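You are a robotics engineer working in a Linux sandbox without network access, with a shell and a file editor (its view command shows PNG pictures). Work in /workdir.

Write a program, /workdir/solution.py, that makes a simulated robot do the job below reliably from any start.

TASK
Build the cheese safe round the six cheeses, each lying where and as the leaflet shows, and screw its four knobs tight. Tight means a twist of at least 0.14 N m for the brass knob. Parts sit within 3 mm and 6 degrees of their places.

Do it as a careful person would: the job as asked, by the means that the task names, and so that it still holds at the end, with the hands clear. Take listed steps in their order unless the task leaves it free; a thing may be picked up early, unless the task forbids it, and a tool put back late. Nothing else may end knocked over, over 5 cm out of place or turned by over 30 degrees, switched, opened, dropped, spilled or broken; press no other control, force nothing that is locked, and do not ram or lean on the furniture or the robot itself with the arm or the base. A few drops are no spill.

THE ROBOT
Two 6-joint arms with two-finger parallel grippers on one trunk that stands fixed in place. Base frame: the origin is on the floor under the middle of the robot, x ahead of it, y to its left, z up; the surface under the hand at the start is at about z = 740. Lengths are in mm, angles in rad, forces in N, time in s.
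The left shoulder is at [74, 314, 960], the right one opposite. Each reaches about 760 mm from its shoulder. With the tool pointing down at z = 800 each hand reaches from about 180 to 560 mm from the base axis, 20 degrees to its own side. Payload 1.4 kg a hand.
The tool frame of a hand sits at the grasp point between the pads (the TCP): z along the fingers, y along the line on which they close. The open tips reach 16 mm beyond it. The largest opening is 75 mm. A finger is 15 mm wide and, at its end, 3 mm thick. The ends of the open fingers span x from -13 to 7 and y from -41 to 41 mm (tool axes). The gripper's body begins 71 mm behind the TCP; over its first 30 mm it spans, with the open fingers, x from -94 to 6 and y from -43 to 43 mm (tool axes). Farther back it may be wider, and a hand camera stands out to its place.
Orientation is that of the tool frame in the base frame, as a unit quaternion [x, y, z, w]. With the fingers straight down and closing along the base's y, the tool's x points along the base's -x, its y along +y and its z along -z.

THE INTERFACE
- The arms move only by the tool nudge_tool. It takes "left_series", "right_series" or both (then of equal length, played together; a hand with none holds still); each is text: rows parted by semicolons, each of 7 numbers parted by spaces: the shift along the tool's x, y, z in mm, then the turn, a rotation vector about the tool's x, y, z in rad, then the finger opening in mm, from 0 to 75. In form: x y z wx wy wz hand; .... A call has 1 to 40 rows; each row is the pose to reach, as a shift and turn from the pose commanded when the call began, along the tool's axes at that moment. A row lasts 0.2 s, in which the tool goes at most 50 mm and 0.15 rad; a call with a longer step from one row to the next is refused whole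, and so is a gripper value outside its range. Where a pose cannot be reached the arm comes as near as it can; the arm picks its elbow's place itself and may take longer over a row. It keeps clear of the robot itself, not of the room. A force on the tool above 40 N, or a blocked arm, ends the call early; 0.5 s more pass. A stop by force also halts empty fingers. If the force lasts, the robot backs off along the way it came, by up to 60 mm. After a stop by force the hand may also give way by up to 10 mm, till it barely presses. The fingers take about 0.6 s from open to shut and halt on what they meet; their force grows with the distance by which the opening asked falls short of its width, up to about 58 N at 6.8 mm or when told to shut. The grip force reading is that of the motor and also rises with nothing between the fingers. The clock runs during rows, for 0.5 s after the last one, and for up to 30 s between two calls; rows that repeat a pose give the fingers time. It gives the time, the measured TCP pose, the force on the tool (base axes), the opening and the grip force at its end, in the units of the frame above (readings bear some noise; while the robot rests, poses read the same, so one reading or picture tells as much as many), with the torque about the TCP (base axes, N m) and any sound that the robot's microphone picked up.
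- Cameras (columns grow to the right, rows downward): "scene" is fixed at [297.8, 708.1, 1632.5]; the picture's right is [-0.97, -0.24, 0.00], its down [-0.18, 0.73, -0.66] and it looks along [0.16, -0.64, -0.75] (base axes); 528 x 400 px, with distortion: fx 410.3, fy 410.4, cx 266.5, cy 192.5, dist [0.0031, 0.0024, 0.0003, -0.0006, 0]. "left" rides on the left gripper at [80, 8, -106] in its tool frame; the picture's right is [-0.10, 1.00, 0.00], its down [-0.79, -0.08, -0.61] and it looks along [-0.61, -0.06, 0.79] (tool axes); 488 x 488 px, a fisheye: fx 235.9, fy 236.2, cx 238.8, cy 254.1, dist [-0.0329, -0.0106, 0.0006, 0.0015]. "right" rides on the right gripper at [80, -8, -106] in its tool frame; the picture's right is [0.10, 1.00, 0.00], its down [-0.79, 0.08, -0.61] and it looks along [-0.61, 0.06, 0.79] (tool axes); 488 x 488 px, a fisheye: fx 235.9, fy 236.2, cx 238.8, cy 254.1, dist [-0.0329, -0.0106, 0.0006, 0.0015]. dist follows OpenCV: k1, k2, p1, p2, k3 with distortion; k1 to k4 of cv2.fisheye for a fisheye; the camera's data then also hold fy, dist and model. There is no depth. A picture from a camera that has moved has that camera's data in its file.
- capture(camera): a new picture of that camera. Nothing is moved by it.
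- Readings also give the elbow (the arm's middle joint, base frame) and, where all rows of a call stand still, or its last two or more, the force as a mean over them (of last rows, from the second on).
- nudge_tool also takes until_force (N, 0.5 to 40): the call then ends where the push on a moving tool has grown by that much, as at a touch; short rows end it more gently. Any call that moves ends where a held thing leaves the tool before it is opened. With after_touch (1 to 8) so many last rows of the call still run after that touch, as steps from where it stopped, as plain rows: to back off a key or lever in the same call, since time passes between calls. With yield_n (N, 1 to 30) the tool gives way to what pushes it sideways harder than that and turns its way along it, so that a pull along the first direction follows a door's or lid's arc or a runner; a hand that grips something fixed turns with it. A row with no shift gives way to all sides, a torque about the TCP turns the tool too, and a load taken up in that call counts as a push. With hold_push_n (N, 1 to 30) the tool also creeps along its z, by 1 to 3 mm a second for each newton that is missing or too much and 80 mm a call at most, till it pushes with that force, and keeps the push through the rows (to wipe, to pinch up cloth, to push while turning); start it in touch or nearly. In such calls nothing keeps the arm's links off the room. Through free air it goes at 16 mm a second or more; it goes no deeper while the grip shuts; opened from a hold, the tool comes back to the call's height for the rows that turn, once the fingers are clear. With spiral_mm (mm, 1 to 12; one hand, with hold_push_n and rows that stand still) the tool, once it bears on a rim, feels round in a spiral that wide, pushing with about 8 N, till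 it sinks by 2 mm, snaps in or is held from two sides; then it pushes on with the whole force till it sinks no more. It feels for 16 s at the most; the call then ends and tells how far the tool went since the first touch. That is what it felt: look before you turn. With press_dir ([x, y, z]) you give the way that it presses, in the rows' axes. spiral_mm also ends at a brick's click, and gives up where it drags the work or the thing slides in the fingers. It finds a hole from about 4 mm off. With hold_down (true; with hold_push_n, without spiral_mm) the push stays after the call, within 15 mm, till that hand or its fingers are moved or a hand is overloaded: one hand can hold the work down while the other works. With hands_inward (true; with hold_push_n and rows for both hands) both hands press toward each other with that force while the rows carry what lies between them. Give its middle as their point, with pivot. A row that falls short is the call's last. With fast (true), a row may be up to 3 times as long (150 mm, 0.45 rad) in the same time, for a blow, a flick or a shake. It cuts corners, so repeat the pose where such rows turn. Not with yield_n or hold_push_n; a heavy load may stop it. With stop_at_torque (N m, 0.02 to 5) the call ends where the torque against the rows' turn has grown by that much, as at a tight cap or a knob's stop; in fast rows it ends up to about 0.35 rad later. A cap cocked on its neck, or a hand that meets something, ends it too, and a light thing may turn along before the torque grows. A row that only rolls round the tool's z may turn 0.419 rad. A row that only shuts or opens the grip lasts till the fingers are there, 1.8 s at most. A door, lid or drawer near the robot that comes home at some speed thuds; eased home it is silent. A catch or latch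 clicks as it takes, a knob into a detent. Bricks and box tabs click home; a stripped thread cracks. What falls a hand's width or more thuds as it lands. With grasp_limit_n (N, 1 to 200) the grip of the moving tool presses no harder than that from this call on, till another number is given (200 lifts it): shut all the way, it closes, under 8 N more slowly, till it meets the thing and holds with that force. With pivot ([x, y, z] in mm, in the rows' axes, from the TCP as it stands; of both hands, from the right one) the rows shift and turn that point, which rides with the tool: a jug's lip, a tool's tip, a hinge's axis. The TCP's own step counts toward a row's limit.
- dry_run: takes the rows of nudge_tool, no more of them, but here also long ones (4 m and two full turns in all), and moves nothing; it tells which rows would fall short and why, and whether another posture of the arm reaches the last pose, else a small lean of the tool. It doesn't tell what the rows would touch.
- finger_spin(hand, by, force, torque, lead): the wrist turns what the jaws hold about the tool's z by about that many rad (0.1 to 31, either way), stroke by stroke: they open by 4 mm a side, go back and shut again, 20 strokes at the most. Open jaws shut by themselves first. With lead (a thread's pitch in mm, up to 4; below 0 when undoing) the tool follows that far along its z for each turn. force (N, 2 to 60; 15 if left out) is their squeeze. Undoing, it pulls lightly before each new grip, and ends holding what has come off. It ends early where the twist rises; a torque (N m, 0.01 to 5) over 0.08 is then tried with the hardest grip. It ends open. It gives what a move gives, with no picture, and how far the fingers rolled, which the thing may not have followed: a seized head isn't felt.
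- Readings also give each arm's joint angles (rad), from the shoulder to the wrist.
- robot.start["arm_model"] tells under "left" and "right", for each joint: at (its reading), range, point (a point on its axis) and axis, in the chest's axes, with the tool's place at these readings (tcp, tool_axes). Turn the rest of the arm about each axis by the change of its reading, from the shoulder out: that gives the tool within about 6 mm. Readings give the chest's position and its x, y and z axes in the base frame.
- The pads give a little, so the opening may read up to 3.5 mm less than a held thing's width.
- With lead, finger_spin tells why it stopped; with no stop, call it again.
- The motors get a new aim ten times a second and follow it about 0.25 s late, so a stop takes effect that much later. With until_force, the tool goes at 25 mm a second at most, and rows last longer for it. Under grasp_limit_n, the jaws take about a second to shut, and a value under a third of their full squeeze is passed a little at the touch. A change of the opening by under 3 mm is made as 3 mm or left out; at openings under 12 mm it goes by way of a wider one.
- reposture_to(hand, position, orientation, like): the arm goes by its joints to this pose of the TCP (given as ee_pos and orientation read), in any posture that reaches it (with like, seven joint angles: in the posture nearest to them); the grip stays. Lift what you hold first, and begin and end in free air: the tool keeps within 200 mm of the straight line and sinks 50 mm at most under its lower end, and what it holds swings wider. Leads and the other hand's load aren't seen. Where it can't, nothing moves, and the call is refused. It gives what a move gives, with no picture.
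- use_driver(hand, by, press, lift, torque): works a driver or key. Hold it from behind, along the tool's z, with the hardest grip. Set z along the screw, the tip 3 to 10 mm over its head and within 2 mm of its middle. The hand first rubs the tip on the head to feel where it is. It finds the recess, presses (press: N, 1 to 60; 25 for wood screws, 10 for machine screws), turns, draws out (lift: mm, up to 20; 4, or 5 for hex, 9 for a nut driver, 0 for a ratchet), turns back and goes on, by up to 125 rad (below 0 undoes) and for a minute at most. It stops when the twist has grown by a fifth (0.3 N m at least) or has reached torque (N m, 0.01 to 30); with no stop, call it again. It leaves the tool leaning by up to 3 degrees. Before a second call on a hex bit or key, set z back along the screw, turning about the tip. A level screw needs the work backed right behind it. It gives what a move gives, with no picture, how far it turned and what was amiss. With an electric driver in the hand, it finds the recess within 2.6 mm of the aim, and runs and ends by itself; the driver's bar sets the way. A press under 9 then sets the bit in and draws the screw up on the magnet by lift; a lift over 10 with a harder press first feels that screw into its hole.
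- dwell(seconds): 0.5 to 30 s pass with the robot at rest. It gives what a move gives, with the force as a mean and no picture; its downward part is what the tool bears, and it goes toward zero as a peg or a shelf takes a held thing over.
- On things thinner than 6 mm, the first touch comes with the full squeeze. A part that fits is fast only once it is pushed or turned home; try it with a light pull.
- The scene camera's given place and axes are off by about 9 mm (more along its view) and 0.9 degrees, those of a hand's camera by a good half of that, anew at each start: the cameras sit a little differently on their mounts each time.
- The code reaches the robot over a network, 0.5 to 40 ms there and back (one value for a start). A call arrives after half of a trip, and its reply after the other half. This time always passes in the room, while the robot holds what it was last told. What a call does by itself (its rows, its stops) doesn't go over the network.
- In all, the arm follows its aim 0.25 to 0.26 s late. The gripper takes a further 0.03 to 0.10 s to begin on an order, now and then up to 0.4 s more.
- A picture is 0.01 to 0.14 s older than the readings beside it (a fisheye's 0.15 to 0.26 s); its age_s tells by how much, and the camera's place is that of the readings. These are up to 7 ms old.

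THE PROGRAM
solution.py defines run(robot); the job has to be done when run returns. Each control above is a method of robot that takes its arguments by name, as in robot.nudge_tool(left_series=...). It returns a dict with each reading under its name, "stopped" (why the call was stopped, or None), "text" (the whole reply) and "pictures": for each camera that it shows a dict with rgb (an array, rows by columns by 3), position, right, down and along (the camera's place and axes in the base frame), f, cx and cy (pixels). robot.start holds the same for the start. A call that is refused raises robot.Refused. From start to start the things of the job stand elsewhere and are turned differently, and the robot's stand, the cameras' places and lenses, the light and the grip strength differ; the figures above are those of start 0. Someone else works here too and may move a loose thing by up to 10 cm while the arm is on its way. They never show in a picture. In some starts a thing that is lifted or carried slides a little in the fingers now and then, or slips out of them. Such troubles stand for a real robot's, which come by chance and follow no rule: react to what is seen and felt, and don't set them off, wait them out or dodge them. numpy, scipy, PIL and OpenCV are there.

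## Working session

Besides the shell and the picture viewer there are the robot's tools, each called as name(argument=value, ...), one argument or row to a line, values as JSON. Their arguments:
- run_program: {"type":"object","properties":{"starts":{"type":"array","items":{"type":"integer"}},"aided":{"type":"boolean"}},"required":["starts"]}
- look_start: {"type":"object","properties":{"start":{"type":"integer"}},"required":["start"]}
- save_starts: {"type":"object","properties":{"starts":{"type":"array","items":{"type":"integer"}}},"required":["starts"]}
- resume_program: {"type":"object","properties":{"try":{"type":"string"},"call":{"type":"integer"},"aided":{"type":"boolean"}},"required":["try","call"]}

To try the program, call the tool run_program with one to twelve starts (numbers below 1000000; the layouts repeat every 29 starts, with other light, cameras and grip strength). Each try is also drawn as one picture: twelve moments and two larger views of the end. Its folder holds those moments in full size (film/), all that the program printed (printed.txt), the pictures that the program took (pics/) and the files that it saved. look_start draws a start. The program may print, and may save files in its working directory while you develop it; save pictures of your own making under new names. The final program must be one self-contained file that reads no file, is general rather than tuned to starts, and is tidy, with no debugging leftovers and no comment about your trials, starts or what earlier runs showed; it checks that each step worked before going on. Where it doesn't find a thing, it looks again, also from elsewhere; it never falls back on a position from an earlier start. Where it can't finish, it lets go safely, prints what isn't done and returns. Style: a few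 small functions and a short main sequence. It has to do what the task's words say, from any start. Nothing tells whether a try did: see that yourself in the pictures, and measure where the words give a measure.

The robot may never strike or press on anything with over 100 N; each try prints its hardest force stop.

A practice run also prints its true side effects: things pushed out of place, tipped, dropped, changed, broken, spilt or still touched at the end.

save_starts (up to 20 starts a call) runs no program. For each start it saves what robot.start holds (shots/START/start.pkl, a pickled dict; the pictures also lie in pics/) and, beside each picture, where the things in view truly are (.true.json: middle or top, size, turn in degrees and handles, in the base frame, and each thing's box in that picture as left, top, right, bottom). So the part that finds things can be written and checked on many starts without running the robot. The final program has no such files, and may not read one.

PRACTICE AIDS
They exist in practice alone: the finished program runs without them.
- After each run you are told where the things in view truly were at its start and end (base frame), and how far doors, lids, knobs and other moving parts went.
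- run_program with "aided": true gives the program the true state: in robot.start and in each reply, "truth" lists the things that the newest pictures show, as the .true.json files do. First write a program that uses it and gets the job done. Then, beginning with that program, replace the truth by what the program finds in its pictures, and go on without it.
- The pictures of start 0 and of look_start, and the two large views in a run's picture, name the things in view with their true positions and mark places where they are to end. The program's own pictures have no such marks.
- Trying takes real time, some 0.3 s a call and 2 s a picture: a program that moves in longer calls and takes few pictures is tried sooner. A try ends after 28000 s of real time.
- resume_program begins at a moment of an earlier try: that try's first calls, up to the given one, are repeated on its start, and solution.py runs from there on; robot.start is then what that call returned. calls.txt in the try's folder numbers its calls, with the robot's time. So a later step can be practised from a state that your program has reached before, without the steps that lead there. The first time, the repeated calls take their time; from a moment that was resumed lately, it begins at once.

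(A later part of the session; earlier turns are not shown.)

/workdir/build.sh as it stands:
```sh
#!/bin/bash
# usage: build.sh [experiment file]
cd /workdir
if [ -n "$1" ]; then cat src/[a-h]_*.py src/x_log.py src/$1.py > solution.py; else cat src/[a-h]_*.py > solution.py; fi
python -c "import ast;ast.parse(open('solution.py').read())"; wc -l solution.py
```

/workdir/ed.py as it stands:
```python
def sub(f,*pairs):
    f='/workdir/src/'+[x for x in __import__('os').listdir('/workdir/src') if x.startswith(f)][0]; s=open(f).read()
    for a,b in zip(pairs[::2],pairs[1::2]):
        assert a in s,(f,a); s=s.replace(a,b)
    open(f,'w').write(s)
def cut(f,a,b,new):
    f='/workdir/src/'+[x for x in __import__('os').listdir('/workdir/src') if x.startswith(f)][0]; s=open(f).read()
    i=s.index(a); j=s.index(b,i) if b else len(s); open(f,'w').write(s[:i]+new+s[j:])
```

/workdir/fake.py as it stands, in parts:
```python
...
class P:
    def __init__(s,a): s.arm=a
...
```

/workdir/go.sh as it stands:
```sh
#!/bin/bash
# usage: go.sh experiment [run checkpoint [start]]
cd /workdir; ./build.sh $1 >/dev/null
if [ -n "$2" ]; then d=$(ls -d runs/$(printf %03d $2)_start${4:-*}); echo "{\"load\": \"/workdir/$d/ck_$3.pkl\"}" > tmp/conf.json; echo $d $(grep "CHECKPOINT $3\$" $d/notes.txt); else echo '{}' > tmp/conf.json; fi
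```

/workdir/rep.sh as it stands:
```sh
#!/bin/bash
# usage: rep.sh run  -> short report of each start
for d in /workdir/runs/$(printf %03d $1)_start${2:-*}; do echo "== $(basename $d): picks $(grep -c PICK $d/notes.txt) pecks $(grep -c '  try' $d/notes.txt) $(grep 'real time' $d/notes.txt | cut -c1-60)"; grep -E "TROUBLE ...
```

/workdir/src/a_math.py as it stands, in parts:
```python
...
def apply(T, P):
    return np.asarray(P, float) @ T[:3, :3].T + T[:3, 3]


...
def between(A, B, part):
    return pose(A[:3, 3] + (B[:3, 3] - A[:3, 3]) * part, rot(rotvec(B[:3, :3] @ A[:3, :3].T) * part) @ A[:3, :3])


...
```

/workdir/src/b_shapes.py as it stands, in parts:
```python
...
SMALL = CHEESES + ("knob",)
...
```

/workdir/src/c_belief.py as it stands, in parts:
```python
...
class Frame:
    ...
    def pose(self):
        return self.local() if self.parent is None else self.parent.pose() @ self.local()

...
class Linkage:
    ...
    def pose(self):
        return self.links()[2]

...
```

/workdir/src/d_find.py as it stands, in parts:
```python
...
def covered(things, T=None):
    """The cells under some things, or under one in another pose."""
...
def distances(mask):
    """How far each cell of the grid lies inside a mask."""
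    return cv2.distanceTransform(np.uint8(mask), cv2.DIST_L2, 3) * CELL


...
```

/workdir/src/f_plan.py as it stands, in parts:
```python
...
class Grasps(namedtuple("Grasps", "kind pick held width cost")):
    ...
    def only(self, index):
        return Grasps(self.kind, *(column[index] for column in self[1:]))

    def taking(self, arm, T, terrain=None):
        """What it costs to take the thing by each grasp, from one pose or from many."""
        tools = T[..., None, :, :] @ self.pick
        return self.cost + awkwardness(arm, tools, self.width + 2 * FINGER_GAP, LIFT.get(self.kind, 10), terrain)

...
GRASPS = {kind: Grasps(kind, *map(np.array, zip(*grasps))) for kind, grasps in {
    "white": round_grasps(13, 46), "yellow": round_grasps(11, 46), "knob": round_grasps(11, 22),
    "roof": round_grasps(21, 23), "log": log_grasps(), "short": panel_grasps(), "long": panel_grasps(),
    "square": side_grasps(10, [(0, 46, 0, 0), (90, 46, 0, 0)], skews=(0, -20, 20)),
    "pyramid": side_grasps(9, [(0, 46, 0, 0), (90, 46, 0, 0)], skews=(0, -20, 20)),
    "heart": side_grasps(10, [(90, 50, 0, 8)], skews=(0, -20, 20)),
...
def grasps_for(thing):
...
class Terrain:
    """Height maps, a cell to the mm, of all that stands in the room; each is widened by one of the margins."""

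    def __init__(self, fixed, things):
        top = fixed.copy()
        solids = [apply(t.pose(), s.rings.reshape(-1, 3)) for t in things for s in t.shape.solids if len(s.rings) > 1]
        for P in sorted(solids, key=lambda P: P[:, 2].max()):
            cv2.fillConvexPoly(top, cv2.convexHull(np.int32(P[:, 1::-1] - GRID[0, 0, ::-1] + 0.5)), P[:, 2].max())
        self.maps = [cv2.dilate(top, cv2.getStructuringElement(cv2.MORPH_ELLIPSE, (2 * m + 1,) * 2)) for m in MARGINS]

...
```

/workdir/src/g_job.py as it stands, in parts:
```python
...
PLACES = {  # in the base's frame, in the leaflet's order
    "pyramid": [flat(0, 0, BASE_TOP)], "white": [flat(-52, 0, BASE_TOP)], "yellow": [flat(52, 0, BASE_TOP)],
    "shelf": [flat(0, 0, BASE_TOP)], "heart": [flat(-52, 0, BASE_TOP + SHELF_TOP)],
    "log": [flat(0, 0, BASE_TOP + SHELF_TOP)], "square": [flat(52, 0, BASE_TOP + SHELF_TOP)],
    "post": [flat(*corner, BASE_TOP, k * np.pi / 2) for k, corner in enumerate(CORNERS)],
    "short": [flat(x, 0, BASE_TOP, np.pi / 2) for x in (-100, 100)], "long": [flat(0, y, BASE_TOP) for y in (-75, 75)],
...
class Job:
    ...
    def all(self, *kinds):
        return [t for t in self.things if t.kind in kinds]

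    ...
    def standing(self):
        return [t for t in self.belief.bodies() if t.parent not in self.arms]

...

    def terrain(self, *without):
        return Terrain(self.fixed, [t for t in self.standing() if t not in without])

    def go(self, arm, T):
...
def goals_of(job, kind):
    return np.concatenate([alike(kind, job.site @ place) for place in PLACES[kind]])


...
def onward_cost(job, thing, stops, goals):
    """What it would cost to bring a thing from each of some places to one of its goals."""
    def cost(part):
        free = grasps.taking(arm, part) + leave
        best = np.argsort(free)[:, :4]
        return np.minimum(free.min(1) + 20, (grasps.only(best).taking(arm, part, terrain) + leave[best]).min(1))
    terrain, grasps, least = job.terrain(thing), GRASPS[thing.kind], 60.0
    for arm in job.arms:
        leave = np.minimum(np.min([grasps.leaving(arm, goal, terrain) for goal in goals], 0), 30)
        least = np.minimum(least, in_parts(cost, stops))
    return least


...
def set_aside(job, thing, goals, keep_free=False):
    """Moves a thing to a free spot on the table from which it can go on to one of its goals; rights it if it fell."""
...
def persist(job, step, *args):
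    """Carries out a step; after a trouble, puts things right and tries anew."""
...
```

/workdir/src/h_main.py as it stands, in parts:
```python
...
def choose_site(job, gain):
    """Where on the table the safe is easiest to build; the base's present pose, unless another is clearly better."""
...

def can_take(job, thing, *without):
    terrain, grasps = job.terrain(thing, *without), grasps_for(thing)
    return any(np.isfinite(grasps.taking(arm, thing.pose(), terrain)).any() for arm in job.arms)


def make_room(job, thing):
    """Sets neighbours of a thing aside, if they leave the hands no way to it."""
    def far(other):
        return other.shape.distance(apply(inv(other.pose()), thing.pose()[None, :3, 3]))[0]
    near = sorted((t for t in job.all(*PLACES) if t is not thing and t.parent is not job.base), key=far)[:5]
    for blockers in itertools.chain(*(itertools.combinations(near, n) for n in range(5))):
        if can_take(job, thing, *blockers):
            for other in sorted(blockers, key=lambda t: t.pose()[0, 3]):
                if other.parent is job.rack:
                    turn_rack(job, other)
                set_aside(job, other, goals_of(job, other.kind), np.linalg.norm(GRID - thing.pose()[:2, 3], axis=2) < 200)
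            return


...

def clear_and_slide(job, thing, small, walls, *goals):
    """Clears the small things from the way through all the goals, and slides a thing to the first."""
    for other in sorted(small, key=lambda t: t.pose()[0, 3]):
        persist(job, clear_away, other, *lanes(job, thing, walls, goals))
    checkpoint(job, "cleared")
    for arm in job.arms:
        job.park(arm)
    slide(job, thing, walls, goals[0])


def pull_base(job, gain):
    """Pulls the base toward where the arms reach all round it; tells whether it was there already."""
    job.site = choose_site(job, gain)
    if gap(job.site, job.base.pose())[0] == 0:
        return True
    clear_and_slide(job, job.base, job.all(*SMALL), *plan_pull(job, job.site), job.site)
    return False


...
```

run_program(
  starts=[14,21],
  aided=true,
)

```text
start 14: the program ran to its end; ended at 1352 s after 530 calls; force stops 0; side effects: none; picture: runs/047_start14/film.png
truly, at the start (base frame, mm): marble base middle [599.0, -31.0, 752.0], turned -101.0 degrees; grooved post middle [298.0, 289.0, 820.0], turned 85.0 degrees; grooved post middle [294.0, 239.0, 820.0], turned 85.0 degrees; grooved post middle [290.0, 189.0, 820.0], turned 85.0 degrees; grooved post middle [286.0, 139.0, 820.0], turned 85.0 degrees; short gauze panel middle [409.0, 248.0, 800.0], turned -96.0 degrees; short gauze panel middle [447.0, 244.0, 800.0], turned -96.0 degrees; long gauze panel middle [485.0, 239.0, 800.0], turned -96.0 degrees; long gauze panel middle [523.0, 235.0, 800.0], turned -96.0 degrees; slatted shelf middle [248.0, -358.0, 768.0], turned -89.0 degrees; wooden roof middle [435.0, -424.0, 758.0], turned 81.0 degrees; round white cheese middle [277.0, -212.0, 757.0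], turned 110.0 degrees; pyramid cheese middle [359.0, -240.0, 759.0], turned -110.0 degrees; round yellow cheese middle [419.0, 27.0, 753.0], turned 61.0 degrees; heart cheese middle [302.0, -126.0, 752.0], turned -40.0 degrees; log cheese middle [186.0, 32.0, 754.0], turned -125.0 degrees
truly, at the end (base frame, mm): marble base middle [359.0, -57.0, 752.0], turned -92.0 degrees; grooved post middle [298.0, 289.0, 820.0], turned 85.0 degrees; grooved post middle [294.0, 239.0, 820.0], turned 85.0 degrees; grooved post middle [290.0, 189.0, 820.0], turned 85.0 degrees; grooved post middle [286.0, 139.0, 820.0], turned 85.0 degrees; short gauze panel middle [409.0, 248.0, 800.0], turned -96.0 degrees; short gauze panel middle [447.0, 244.0, 800.0], turned -96.0 degrees; long gauze panel middle [485.0, 239.0, 800.0], turned -96.0 degrees; long gauze panel middle [523.0, 235.0, 800.0], turned -96.0 degrees; slatted shelf middle [358.0, -57.0, 792.0], turned 88.0 degrees; wooden roof middle [435.0, -424.0, 758.0], turned 81.0 degrees; round white cheese middle [358.0, -110.0, 781.0], turned -96.0 degrees; pyramid cheese middle [359.0, -59.0, 783.0], turned -92.0 degrees; round yellow cheese middle [361.0, -5.0, 777.0], turned 26.0 degrees; heart cheese middle [355.0, -111.0, 832.0], turned 88.0 degrees; log cheese middle [186.0, 32.0, 754.0], turned -125.0 degrees

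start 21: the program ran to its end; ended at 2035 s after 1084 calls; force stops 0; side effects: none; picture: runs/047_start21/film.png
truly, at the start (base frame, mm): marble base middle [545.0, -170.0, 752.0], turned -172.0 degrees; grooved post middle [431.0, 256.0, 820.0], turned 99.0 degrees; grooved post middle [438.0, 206.0, 820.0], turned 99.0 degrees; grooved post middle [446.0, 157.0, 820.0], turned 99.0 degrees; grooved post middle [453.0, 108.0, 820.0], turned 99.0 degrees; short gauze panel middle [616.0, 138.0, 800.0], turned -121.0 degrees; short gauze panel middle [648.0, 118.0, 800.0], turned -121.0 degrees; long gauze panel middle [681.0, 99.0, 800.0], turned -121.0 degrees; long gauze panel middle [714.0, 79.0, 800.0], turned -121.0 degrees; slatted shelf middle [378.0, -499.0, 768.0], turned -76.0 degrees; wooden roof middle [580.0, -476.0, 758.0], turned -89.0 degrees; round white cheese middle [357.0, -43.0, 757.0], turned -100.0 degrees; pyramid cheese middle [366.0, -224.0, 759.0], turned 173.0 degrees; round yellow cheese middle [316.0, -337.0, 753.0], turned 11.0 degrees; heart cheese middle [399.0, -329.0, 752.0], turned -99.0 degrees; log cheese middle [472.0, 44.0, 754.0], turned 91.0 degrees
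truly, at the end (base frame, mm): marble base middle [409.0, -138.0, 752.0], turned -179.0 degrees; grooved post middle [508.0, -61.0, 822.0], turned 179.0 degrees; grooved post middle [307.0, -64.0, 822.0], turned -93.0 degrees; grooved post middle [310.0, -214.0, 822.0], turned -3.0 degrees; grooved post middle [510.0, -211.0, 822.0], turned 87.0 degrees; short gauze panel middle [309.0, -139.0, 818.0], turned 91.0 degrees; short gauze panel middle [509.0, -136.0, 818.0], turned -89.0 degrees; long gauze panel middle [408.0, -63.0, 818.0], turned -179.0 degrees; long gauze panel middle [410.0, -212.0, 818.0], turned -178.0 degrees; slatted shelf middle [409.0, -137.0, 792.0], turned 1.0 degrees; wooden roof middle [409.0, -138.0, 892.0], turned 1.0 degrees; pyramid cheese middle [407.0, -138.0, 783.0], turned 91.0 degrees; round yellow cheese middle [460.0, -136.0, 777.0], turned 12.0 degrees; brass knob middle [307.0, -64.0, 895.0], turned 149.0 degrees; brass knob middle [510.0, -211.0, 895.0], turned 83.0 degrees; brass knob middle [508.0, -61.0, 895.0], turned -111.0 degrees
```

```bash
cd /workdir; N=24 W=190 ./rep.sh 47 | grep -v "torque against"
```

```text
== 047_start14: picks 11 pecks 0 [ 530  1352] real time 1614.16 cpu 515.41 MB 256
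[ 316   612] TROUBLE the log is out of reach
[ 321   632] TROUBLE the log is out of reach
[ 325   646] TROUBLE the log is out of reach
[ 329   660] TROUBLE the log is out of reach
[ 333   673] TROUBLE the log is out of reach
[ 337   686] TROUBLE the log is out of reach
[ 341   700] TROUBLE the log is out of reach
[ 345   714] TROUBLE the log is out of reach
[ 349   728] TROUBLE the log is out of reach
[ 353   742] TROUBLE the log is out of reach
[ 357   755] TROUBLE the log is out of reach
[ 361   768] TROUBLE the log is out of reach
[ 365   782] TROUBLE the log is out of reach
[ 369   795] TROUBLE the log is out of reach
[ 373   809] TROUBLE the log is out of reach
[ 377   822] TROUBLE the log is out of reach
[ 381   836] TROUBLE the log is out of reach
[ 385   849] TROUBLE the log is out of reach
[ 389   862] TROUBLE the log is out of reach
[ 393   875] TROUBLE the log is out of reach
[ 397   888] TROUBLE the log is out of reach
[ 401   901] TROUBLE the log is out of reach
[ 405   914] TROUBLE the log is out of reach
[ 409   927] TROUBLE the log is out of reach
== 047_start21: picks 24 pecks 16 [1084  2035] real time 3226.83 cpu 248.61 MB 276
[ 425   744] !! stopped in row 6 (left hand): the held thing left the tool; the commanded pose is now the measured one []
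[ 426   745] PRINT The panel rack stopped short: stopped in row 6 (left hand): the held thing left the tool; the commanded pose is now the measured one
[ 433   756] SEARCH panel rack [648. 124. 740.]  [ 644.2  125.5  740.4   -0.1    0.2 -132.5] 0.14
[ 439   771] SEARCH panel rack [644. 125. 750.] close [ 644.6  126.8  740.6   -0.1   -0.1 -132.2] 0.07
[ 854  1450] !! stopped in row 16 (right hand): the torque grew by the amount asked; the commanded pose is now the measured one []
[ 911  1614] !! stopped in row 13 (right hand): the torque grew by the amount asked; the commanded pose is now the measured one []
[ 990  1803] !! stopped in row 9 (right hand): the torque grew by the amount asked; the commanded pose is now the measured one []
[1046  1965] !! stopped in row 13 (right hand): the torque grew by the amount asked; the commanded pose is now the measured one []
[1083  2030] ALL DONE
```

```bash
cd /workdir && grep -h "real time" runs/044_start*/notes.txt; grep -n "site\|PICK\|PULL\|CHECKPOINT" runs/047_start14/notes.txt | head -28 | cut -c1-170; nproc
```

```text
[1083  2054] real time 4512.21 cpu 303.29 MB 245
[1176  2361] real time 4914.62 cpu 366.57 MB 247
[1021  2041] real time 4439.44 cpu 349.95 MB 249
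[ 113   320] real time 872.82 cpu 118.36 MB 244
[ 981  1957] real time 4352.29 cpu 290.77 MB 246
[ 647  1668] real time 3146.22 cpu 697.84 MB 245
[ 838  2594] real time 4524.61 cpu 1232.13 MB 285
[1132  2204] real time 4847.53 cpu 373.25 MB 247
[1146  2233] real time 4777.41 cpu 370.0 MB 271
[1185  2251] real time 5034.08 cpu 382.95 MB 265
[ 142   420] real time 1162.28 cpu 187.21 MB 253
[1178  2206] real time 4919.17 cpu 305.59 MB 271
8:[  27    51] CHECKPOINT survey
9:[  27    51] site [597.5 -33.5 740.    0.1   0.   78.9] 232.87 -> [344. -58. 740.   0.   0.  90.] 29.35 1641
10:[  27    51] PULL 5 (np.int64(63), np.int64(29)) 3.71
11:[  27    51] PICK knob 4.82 right tilt 10.0 w 22.0 [253.6 -31.1] 0.01 -> [ 468.  -256.   740.1    0.     0.   -30. ] 0.26 10.0
23:[  45   108] PICK white 5.17 right tilt 9.9 w 46.0 [ 274.  -213.3] 0.11 -> [ 300. -613.  740.    0.    0.  -60.] 0.26 10.0
35:[  65   137] PICK square 5.17 left tilt 0.02 w 46.0 [275.8  31.2] 0.02 -> [342. 416. 740.   0.   0.  60.] 0.26 -0.0
47:[  85   174] PICK heart 5.84 left tilt 19.96 w 50.0 [ 298.9 -128.2] 0.07 -> [405. 500. 740.   0.   0. 120.] 0.26 20.0
59:[ 104   215] PICK knob 4.93 right tilt 19.96 w 22.0 [ 413.9 -130.8] 0.05 -> [ 384.  -592.   740.1   -0.    -0.   -90. ] 0.26 20.0
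71:[ 123   248] PICK yellow 5.28 left tilt 19.99 w 46.0 [417.5  26.7] 0.02 -> [279. 521. 740.   0.   0. 180.] 0.26 20.0
83:[ 145   289] CHECKPOINT cleared
107:[ 187   361] site [357.6 -58.6 740.5   0.3   0.3  88.2] 23.67 -> [357.6 -58.6 740.5   0.3   0.3  88.2] 23.67 1671
108:[ 187   361] CHECKPOINT based
109:[ 187   361] CHECKPOINT pyramid187
110:[ 187   361] PICK pyramid 1.18 right tilt 20.07 w 46.0 [ 356.7 -241.2] 0.07 -> [357.8 -58.6 764.5   0.3   0.3  88.2] 0.42 19.99
125:[ 209   423] CHECKPOINT white209
126:[ 209   423] PICK white 1.45 right tilt 19.98 w 46.0 [ 299.9 -612.8] 0.05 -> [ 355.8 -110.7  764.6    0.3    0.2  148.2] 0.37 19.94
143:[ 237   471] CHECKPOINT yellow237
144:[ 237   471] PICK yellow 1.72 left tilt 29.97 w 46.0 [280.8 522.6] 0.03 -> [359.1  -6.8 764.5  -0.1   0.2 -31.8] 0.34 30.06
170:[ 264   530] CHECKPOINT shelf264
171:[ 264   530] PICK shelf 1.53 right tilt 19.98 w 49.0 [ 245.7 -360.5] 0.05 -> [357.5 -58.9 764.6  -0.1   0.2 -91.8] 0.32 20.01
191:[ 292   574] CHECKPOINT heart292
192:[ 292   574] PICK heart 1.49 left tilt 19.99 w 50.0 [405.1 500.1] 0.03 -> [ 356.2 -111.1  820.6    0.2    0.1   88.2] 0.31 19.82
207:[ 316   612] CHECKPOINT log316
214:[ 321   632] CHECKPOINT log321
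221:[ 325   646] CHECKPOINT log325
228:[ 329   660] CHECKPOINT log329
235:[ 333   673] CHECKPOINT log333
242:[ 337   686] CHECKPOINT log337
2
```

```bash
cd /workdir && export OMP_NUM_THREADS=1 && python - <<'E'
import sys; sys.path.insert(0,'/workdir')
from ed import *
sub('f','''    def __init__(self, fixed, things):
''','''    def __init__(self, fixed, bodies):
''','''[apply(t.pose(), s.rings.reshape(-1, 3)) for t in things for s in t.shape.solids if len(s.rings) > 1]''',
'''[apply(T, s.rings.reshape(-1, 3)) for shape, T in bodies for s in shape.solids if len(s.rings) > 1]''')
sub('g','''    def terrain(self, *without):
        return Terrain(self.fixed, [t for t in self.standing() if t not in without])
''','''    def terrain(self, *without, built=False):
        """The room without some things; if asked, with the safe as it will stand once it is built."""
        bodies = [(t.shape, t.pose()) for t in self.standing() if t not in without]
        return Terrain(self.fixed, bodies + [(self.roof.shape, self.site @ PLACES["roof"][0])] * built)
''','''(grasps.only(best).taking(arm, part, terrain) + leave[best])''','''(grasps.only(best).taking(arm, part, later) + leave[best])''',
'''    terrain, grasps, least = job.terrain(thing), GRASPS[thing.kind], 60.0
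''','''    terrain, later, grasps, least = job.terrain(thing), job.terrain(thing, built=True), GRASPS[thing.kind], 60.0
''')
cut('h','def can_take','def make_room','''def taking_cost(job, thing, *without, built=False):
    terrain, grasps = job.terrain(thing, *without, built=built), grasps_for(thing)
    return min(grasps.taking(arm, thing.pose(), terrain).min() for arm in job.arms)


def can_take(job, thing, *without):
    return np.isfinite(taking_cost(job, thing, *without))


''')
sub('h','''def clear_and_slide(''','''def keep_in_reach(job, thing):
    """Sets a small thing aside if the safe would stand in the hands' way to it."""
    now, later = (taking_cost(job, thing, job.base, *job.all(*SMALL), built=built) for built in (False, True))
    if later > now + 5:
        make_room(job, thing)
        lane = np.any([covered([job.base], between(job.base.pose(), job.site, t)) for t in (0, 0.5, 1)], 0)
        set_aside(job, thing, goals_of(job, thing.kind), distances(~lane) < 40)


def clear_and_slide(''','''    job.site = choose_site(job, gain)
''','''    job.site = choose_site(job, gain)
    for thing in job.all(*SMALL):
        persist(job, keep_in_reach, thing)
''')
E
grep -n "Terrain(" src/*.py *.py | grep -v "^solution" | cut -c1-100; cat fake.py | head -50
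```

```text
src/g_job.py:60:        return Terrain(self.fixed, bodies + [(self.roof.shape, self.site @ PLACES["r
"""Offline dry run of the planning with perfect arms: python fake.py run start [checkpoint]"""
import dev,sys,time
from dev import *
G=vars(dev); LOG=[]
class R:
    class Refused(Exception): pass
def play(moves,rest=1,**o):
    for arm,aims in moves.items():
        last=arm.aim
        for T in aims:
            d,a=gap(last,T); last=T
            assert d<=(150 if o.get('fast') else 50) and a<=(.45 if o.get('fast') else .15),(d,a)
            if leeway(ik(arm.side,T))<-.01 or gap(fk(arm.side,ik(arm.side,T)),T)[0]>1: raise Trouble('FAKE out of reach %.2f'%leeway(ik(arm.side,T)))
        G['simt']+=.2*(len(aims)+rest)+.5
        arm.aim=aims[-1]; w=arm.opening or getattr(arm,'want',21)
        arm.set_reading(ik(arm.side,arm.aim),w); arm.reply={arm.hand+'_moment':[0,0,.3],arm.hand+'_grip_force':0,arm.hand+'_wrist_force':[0,0,0]}
    if 'stop_at_torque' in o: G['simt']+=100; return True
    return False
def observe(arm,thing,*o): return .8
real_reach=dev.hover
def hover(job,arm,thing,g):
    real_reach(job,arm,thing,g); arm.want=g.width
real_screw=dev.screw
def screw(job,knob):
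    for a in job.arms: a.want=21
    real_screw(job,knob)
def search(job,t):
    T=t.trail[-1]; t.put(None,flat(*T[:2,3],TABLE-t.shape.low[2],yaw_of(T)) if T[2,2]>.7 else T,lying(1,1))
def note(*a):
    if str(a[0]).split()[0] in('PICK','TROUBLE','trouble','site','PULL','RACK','SCREW','NOT','SEARCH'): LOG.append(' '.join(str(round(float(x),1) if isinstance(x,(float,np.floating)) else x) for x in a))
class P:
    def __init__(s,a): s.arm=a
Arm.look=lambda s:P(s)
G.update(glance=lambda *a:0,match_up=lambda *a,**k:.8,snap=lambda *a:0,STIFFNESS=1e9,check_hold=lambda *a:.8,play=play,observe=observe,hover=hover,screw=screw,note=note,checkpoint=lambda *a:0,print=lambda *a:0,simt=0,search=search)
def dry(run,s,name='survey'):
    job=ck(run,name,s); LOG.clear(); G['simt']=0; t=time.time()
    job.__dict__.setdefault("rack", job.things[4])
    for a in job.arms: a.robot=R; a.__dict__.setdefault('blocked',[])
    for th in job.missing(): print('missing',th.kind); job.things.remove(th)
    try:
        if name=='survey': dev.bring_base(job)
        dev.build(job); dev.finish(job); dev.stand_clear(job); res='ok'
    except Hopeless as e: res='FAILED %s'%e
    picks=[l.split() for l in LOG if l.startswith('PICK')]
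    print(s,res,'picks',len(picks),'sim %d cpu %d MB %d'%(G['simt'],time.time()-t,__import__('resource').getrusage(0).ru_maxrss//1024),[l for l in LOG if l.startswith(('site','PULL'))],[l[5:] for l in LOG if l.startswith(('RACK','SCREW'))],sorted({l for l in LOG if l.lower().startswith('trouble')}),flush=True)
    return job
if __name__=='__main__':
    for s in sys.argv[2].split(','):
        dry(int(sys.argv[1]),int(s))
        if len(sys.argv)>3: print('\n'.join(LOG))
```

```bash
cd /workdir && export OMP_NUM_THREADS=1 && timeout 500 python fake.py 47 14 v 2>&1 | cut -c1-130 | grep -v "^site\|SCREW" | head -40; ./go.sh x2
```

```text
14 ok picks 27 sim 1489 cpu 134 MB 181 ['site [597.5 -33.5 740.    0.1   0.   78.9] 232.9 -> [344. -58. 740.   0.   0.  90.] 29.3 
PICK white 5.1 right tilt 9.9 w 46.0 [ 273.9 -213.4] 0.1 -> [ 321. -613.  740.    0.    0.  -60.] 0.3 10.0
PICK yellow 4.8 left tilt 20.0 w 46.0 [417.5  26.2] 0.0 -> [342. 416. 740.   0.   0.  30.] 0.3 20.0
PICK heart 5.6 right tilt 10.0 w 50.0 [ 298.8 -128.6] 0.1 -> [ 468. -256.  740.    0.    0.  180.] 0.3 10.0
PICK log 8.0 left tilt -20.0 w 32 [183.3  30.2] 0.0 -> [363. 521. 740.   0.   0.  60.] 0.3 -20.0
PICK square 5.9 left tilt 0.0 w 46.0 [275.7  31. ] 0.0 -> [258. 500. 740.   0.   0.   0.] 0.3 -0.0
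PICK knob 4.8 right tilt 20.0 w 22.0 [ 414.2 -131.4] 0.1 -> [ 426.  -613.   740.1   -0.    -0.   -90. ] 0.3 20.0
PICK knob 5.4 right tilt -0.0 w 22.0 [253.6 -31.1] 0.0 -> [ 258.  -508.   740.1    0.     0.   -60. ] 0.3 -0.0
PULL 5 (np.int64(63), np.int64(29)) 3.7
PICK pyramid 1.2 right tilt 20.1 w 46.0 [ 356.8 -241.8] 0.1 -> [344. -58. 764.   0.   0.  90.] 0.3 20.0
PICK white 1.4 right tilt 20.0 w 46.0 [ 321. -613.] 0.0 -> [ 344. -110.  764.    0.    0.  120.] 0.3 20.0
PICK yellow 1.5 left tilt 20.0 w 46.0 [342. 416.] 0.0 -> [344.  -6. 764.   0.   0. -30.] 0.3 20.0
PICK shelf 1.5 right tilt 20.0 w 49.0 [ 244.9 -360.6] 0.0 -> [344. -58. 764.  -0.  -0. -90.] 0.3 20.0
PICK heart 1.3 right tilt 10.0 w 50.0 [ 468. -256.] 0.0 -> [ 344. -110.  820.    0.    0.   90.] 0.3 10.0
PICK log 3.4 left tilt 20.0 w 32 [363. 521.] 0.0 -> [344. -58. 820.   0.   0.  90.] 0.3 20.0
PICK square 1.7 left tilt 10.0 w 46.0 [258. 500.] 0.0 -> [344.  -6. 820.  -0.  -0. -90.] 0.3 10.0
PICK post 1.8 right tilt 29.9 w 26.0 [284.1 138.3] 0.2 -> [ 419. -158.  764.    0.    0.   90.] 0.3 30.0
PICK post 2.1 right tilt 29.9 w 26.0 [287.8 188.2] 0.1 -> [ 269. -158.  764.    0.    0.   -0.] 0.3 30.0
PICK post 1.4 left tilt 10.1 w 26.0 [291.3 238.6] 0.3 -> [419.  42. 764.   0.   0. 180.] 0.3 10.0
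PICK post 1.3 left tilt 9.7 w 26.0 [294.9 288.2] 0.5 -> [269.  42. 764.  -0.  -0. -90.] 0.3 10.0
PICK short 7.0 right tilt 60.1 w 8 [407.3 247.6] 0.8 -> [ 344. -158.  764.    0.    0.  180.] 0.3 60.0
PICK short 1.9 left tilt 19.9 w 8 [446.  242.8] 0.4 -> [344.  42. 764.   0.   0. 180.] 0.3 20.0
PICK long 2.9 left tilt 40.1 w 8 [483.7 238.7] 0.5 -> [419. -58. 764.  -0.  -0. -90.] 0.3 40.0
PICK long 2.0 left tilt 20.0 w 8 [521.4 234.6] 0.5 -> [269. -58. 764.  -0.  -0. -90.] 0.3 20.0
PICK roof 1.2 right tilt 19.9 w 23.0 [ 431.9 -426.3] 0.1 -> [344. -58. 874.   0.   0.  90.] 0.3 20.0
PICK knob 2.2 right tilt 20.0 w 22.0 [ 258. -508.] 0.0 -> [ 419. -158.  890.    0.    0.   90.] 0.3 20.0
PICK knob 1.9 right tilt 20.0 w 22.0 [ 426. -613.] 0.0 -> [ 269. -158.  890.    0.    0.  -30.] 0.3 20.0
PICK knob 2.0 left tilt 20.0 w 22.0 [468.8 430.7] 0.0 -> [419.  42. 890.   0.   0. -60.] 0.3 20.0
PICK knob 5.5 left tilt -25.0 w 22.0 [174.3 302.4] 0.1 -> [269.  42. 890.   0.   0.  60.] 0.3 -25.0
RACK 0.0 0.0
```

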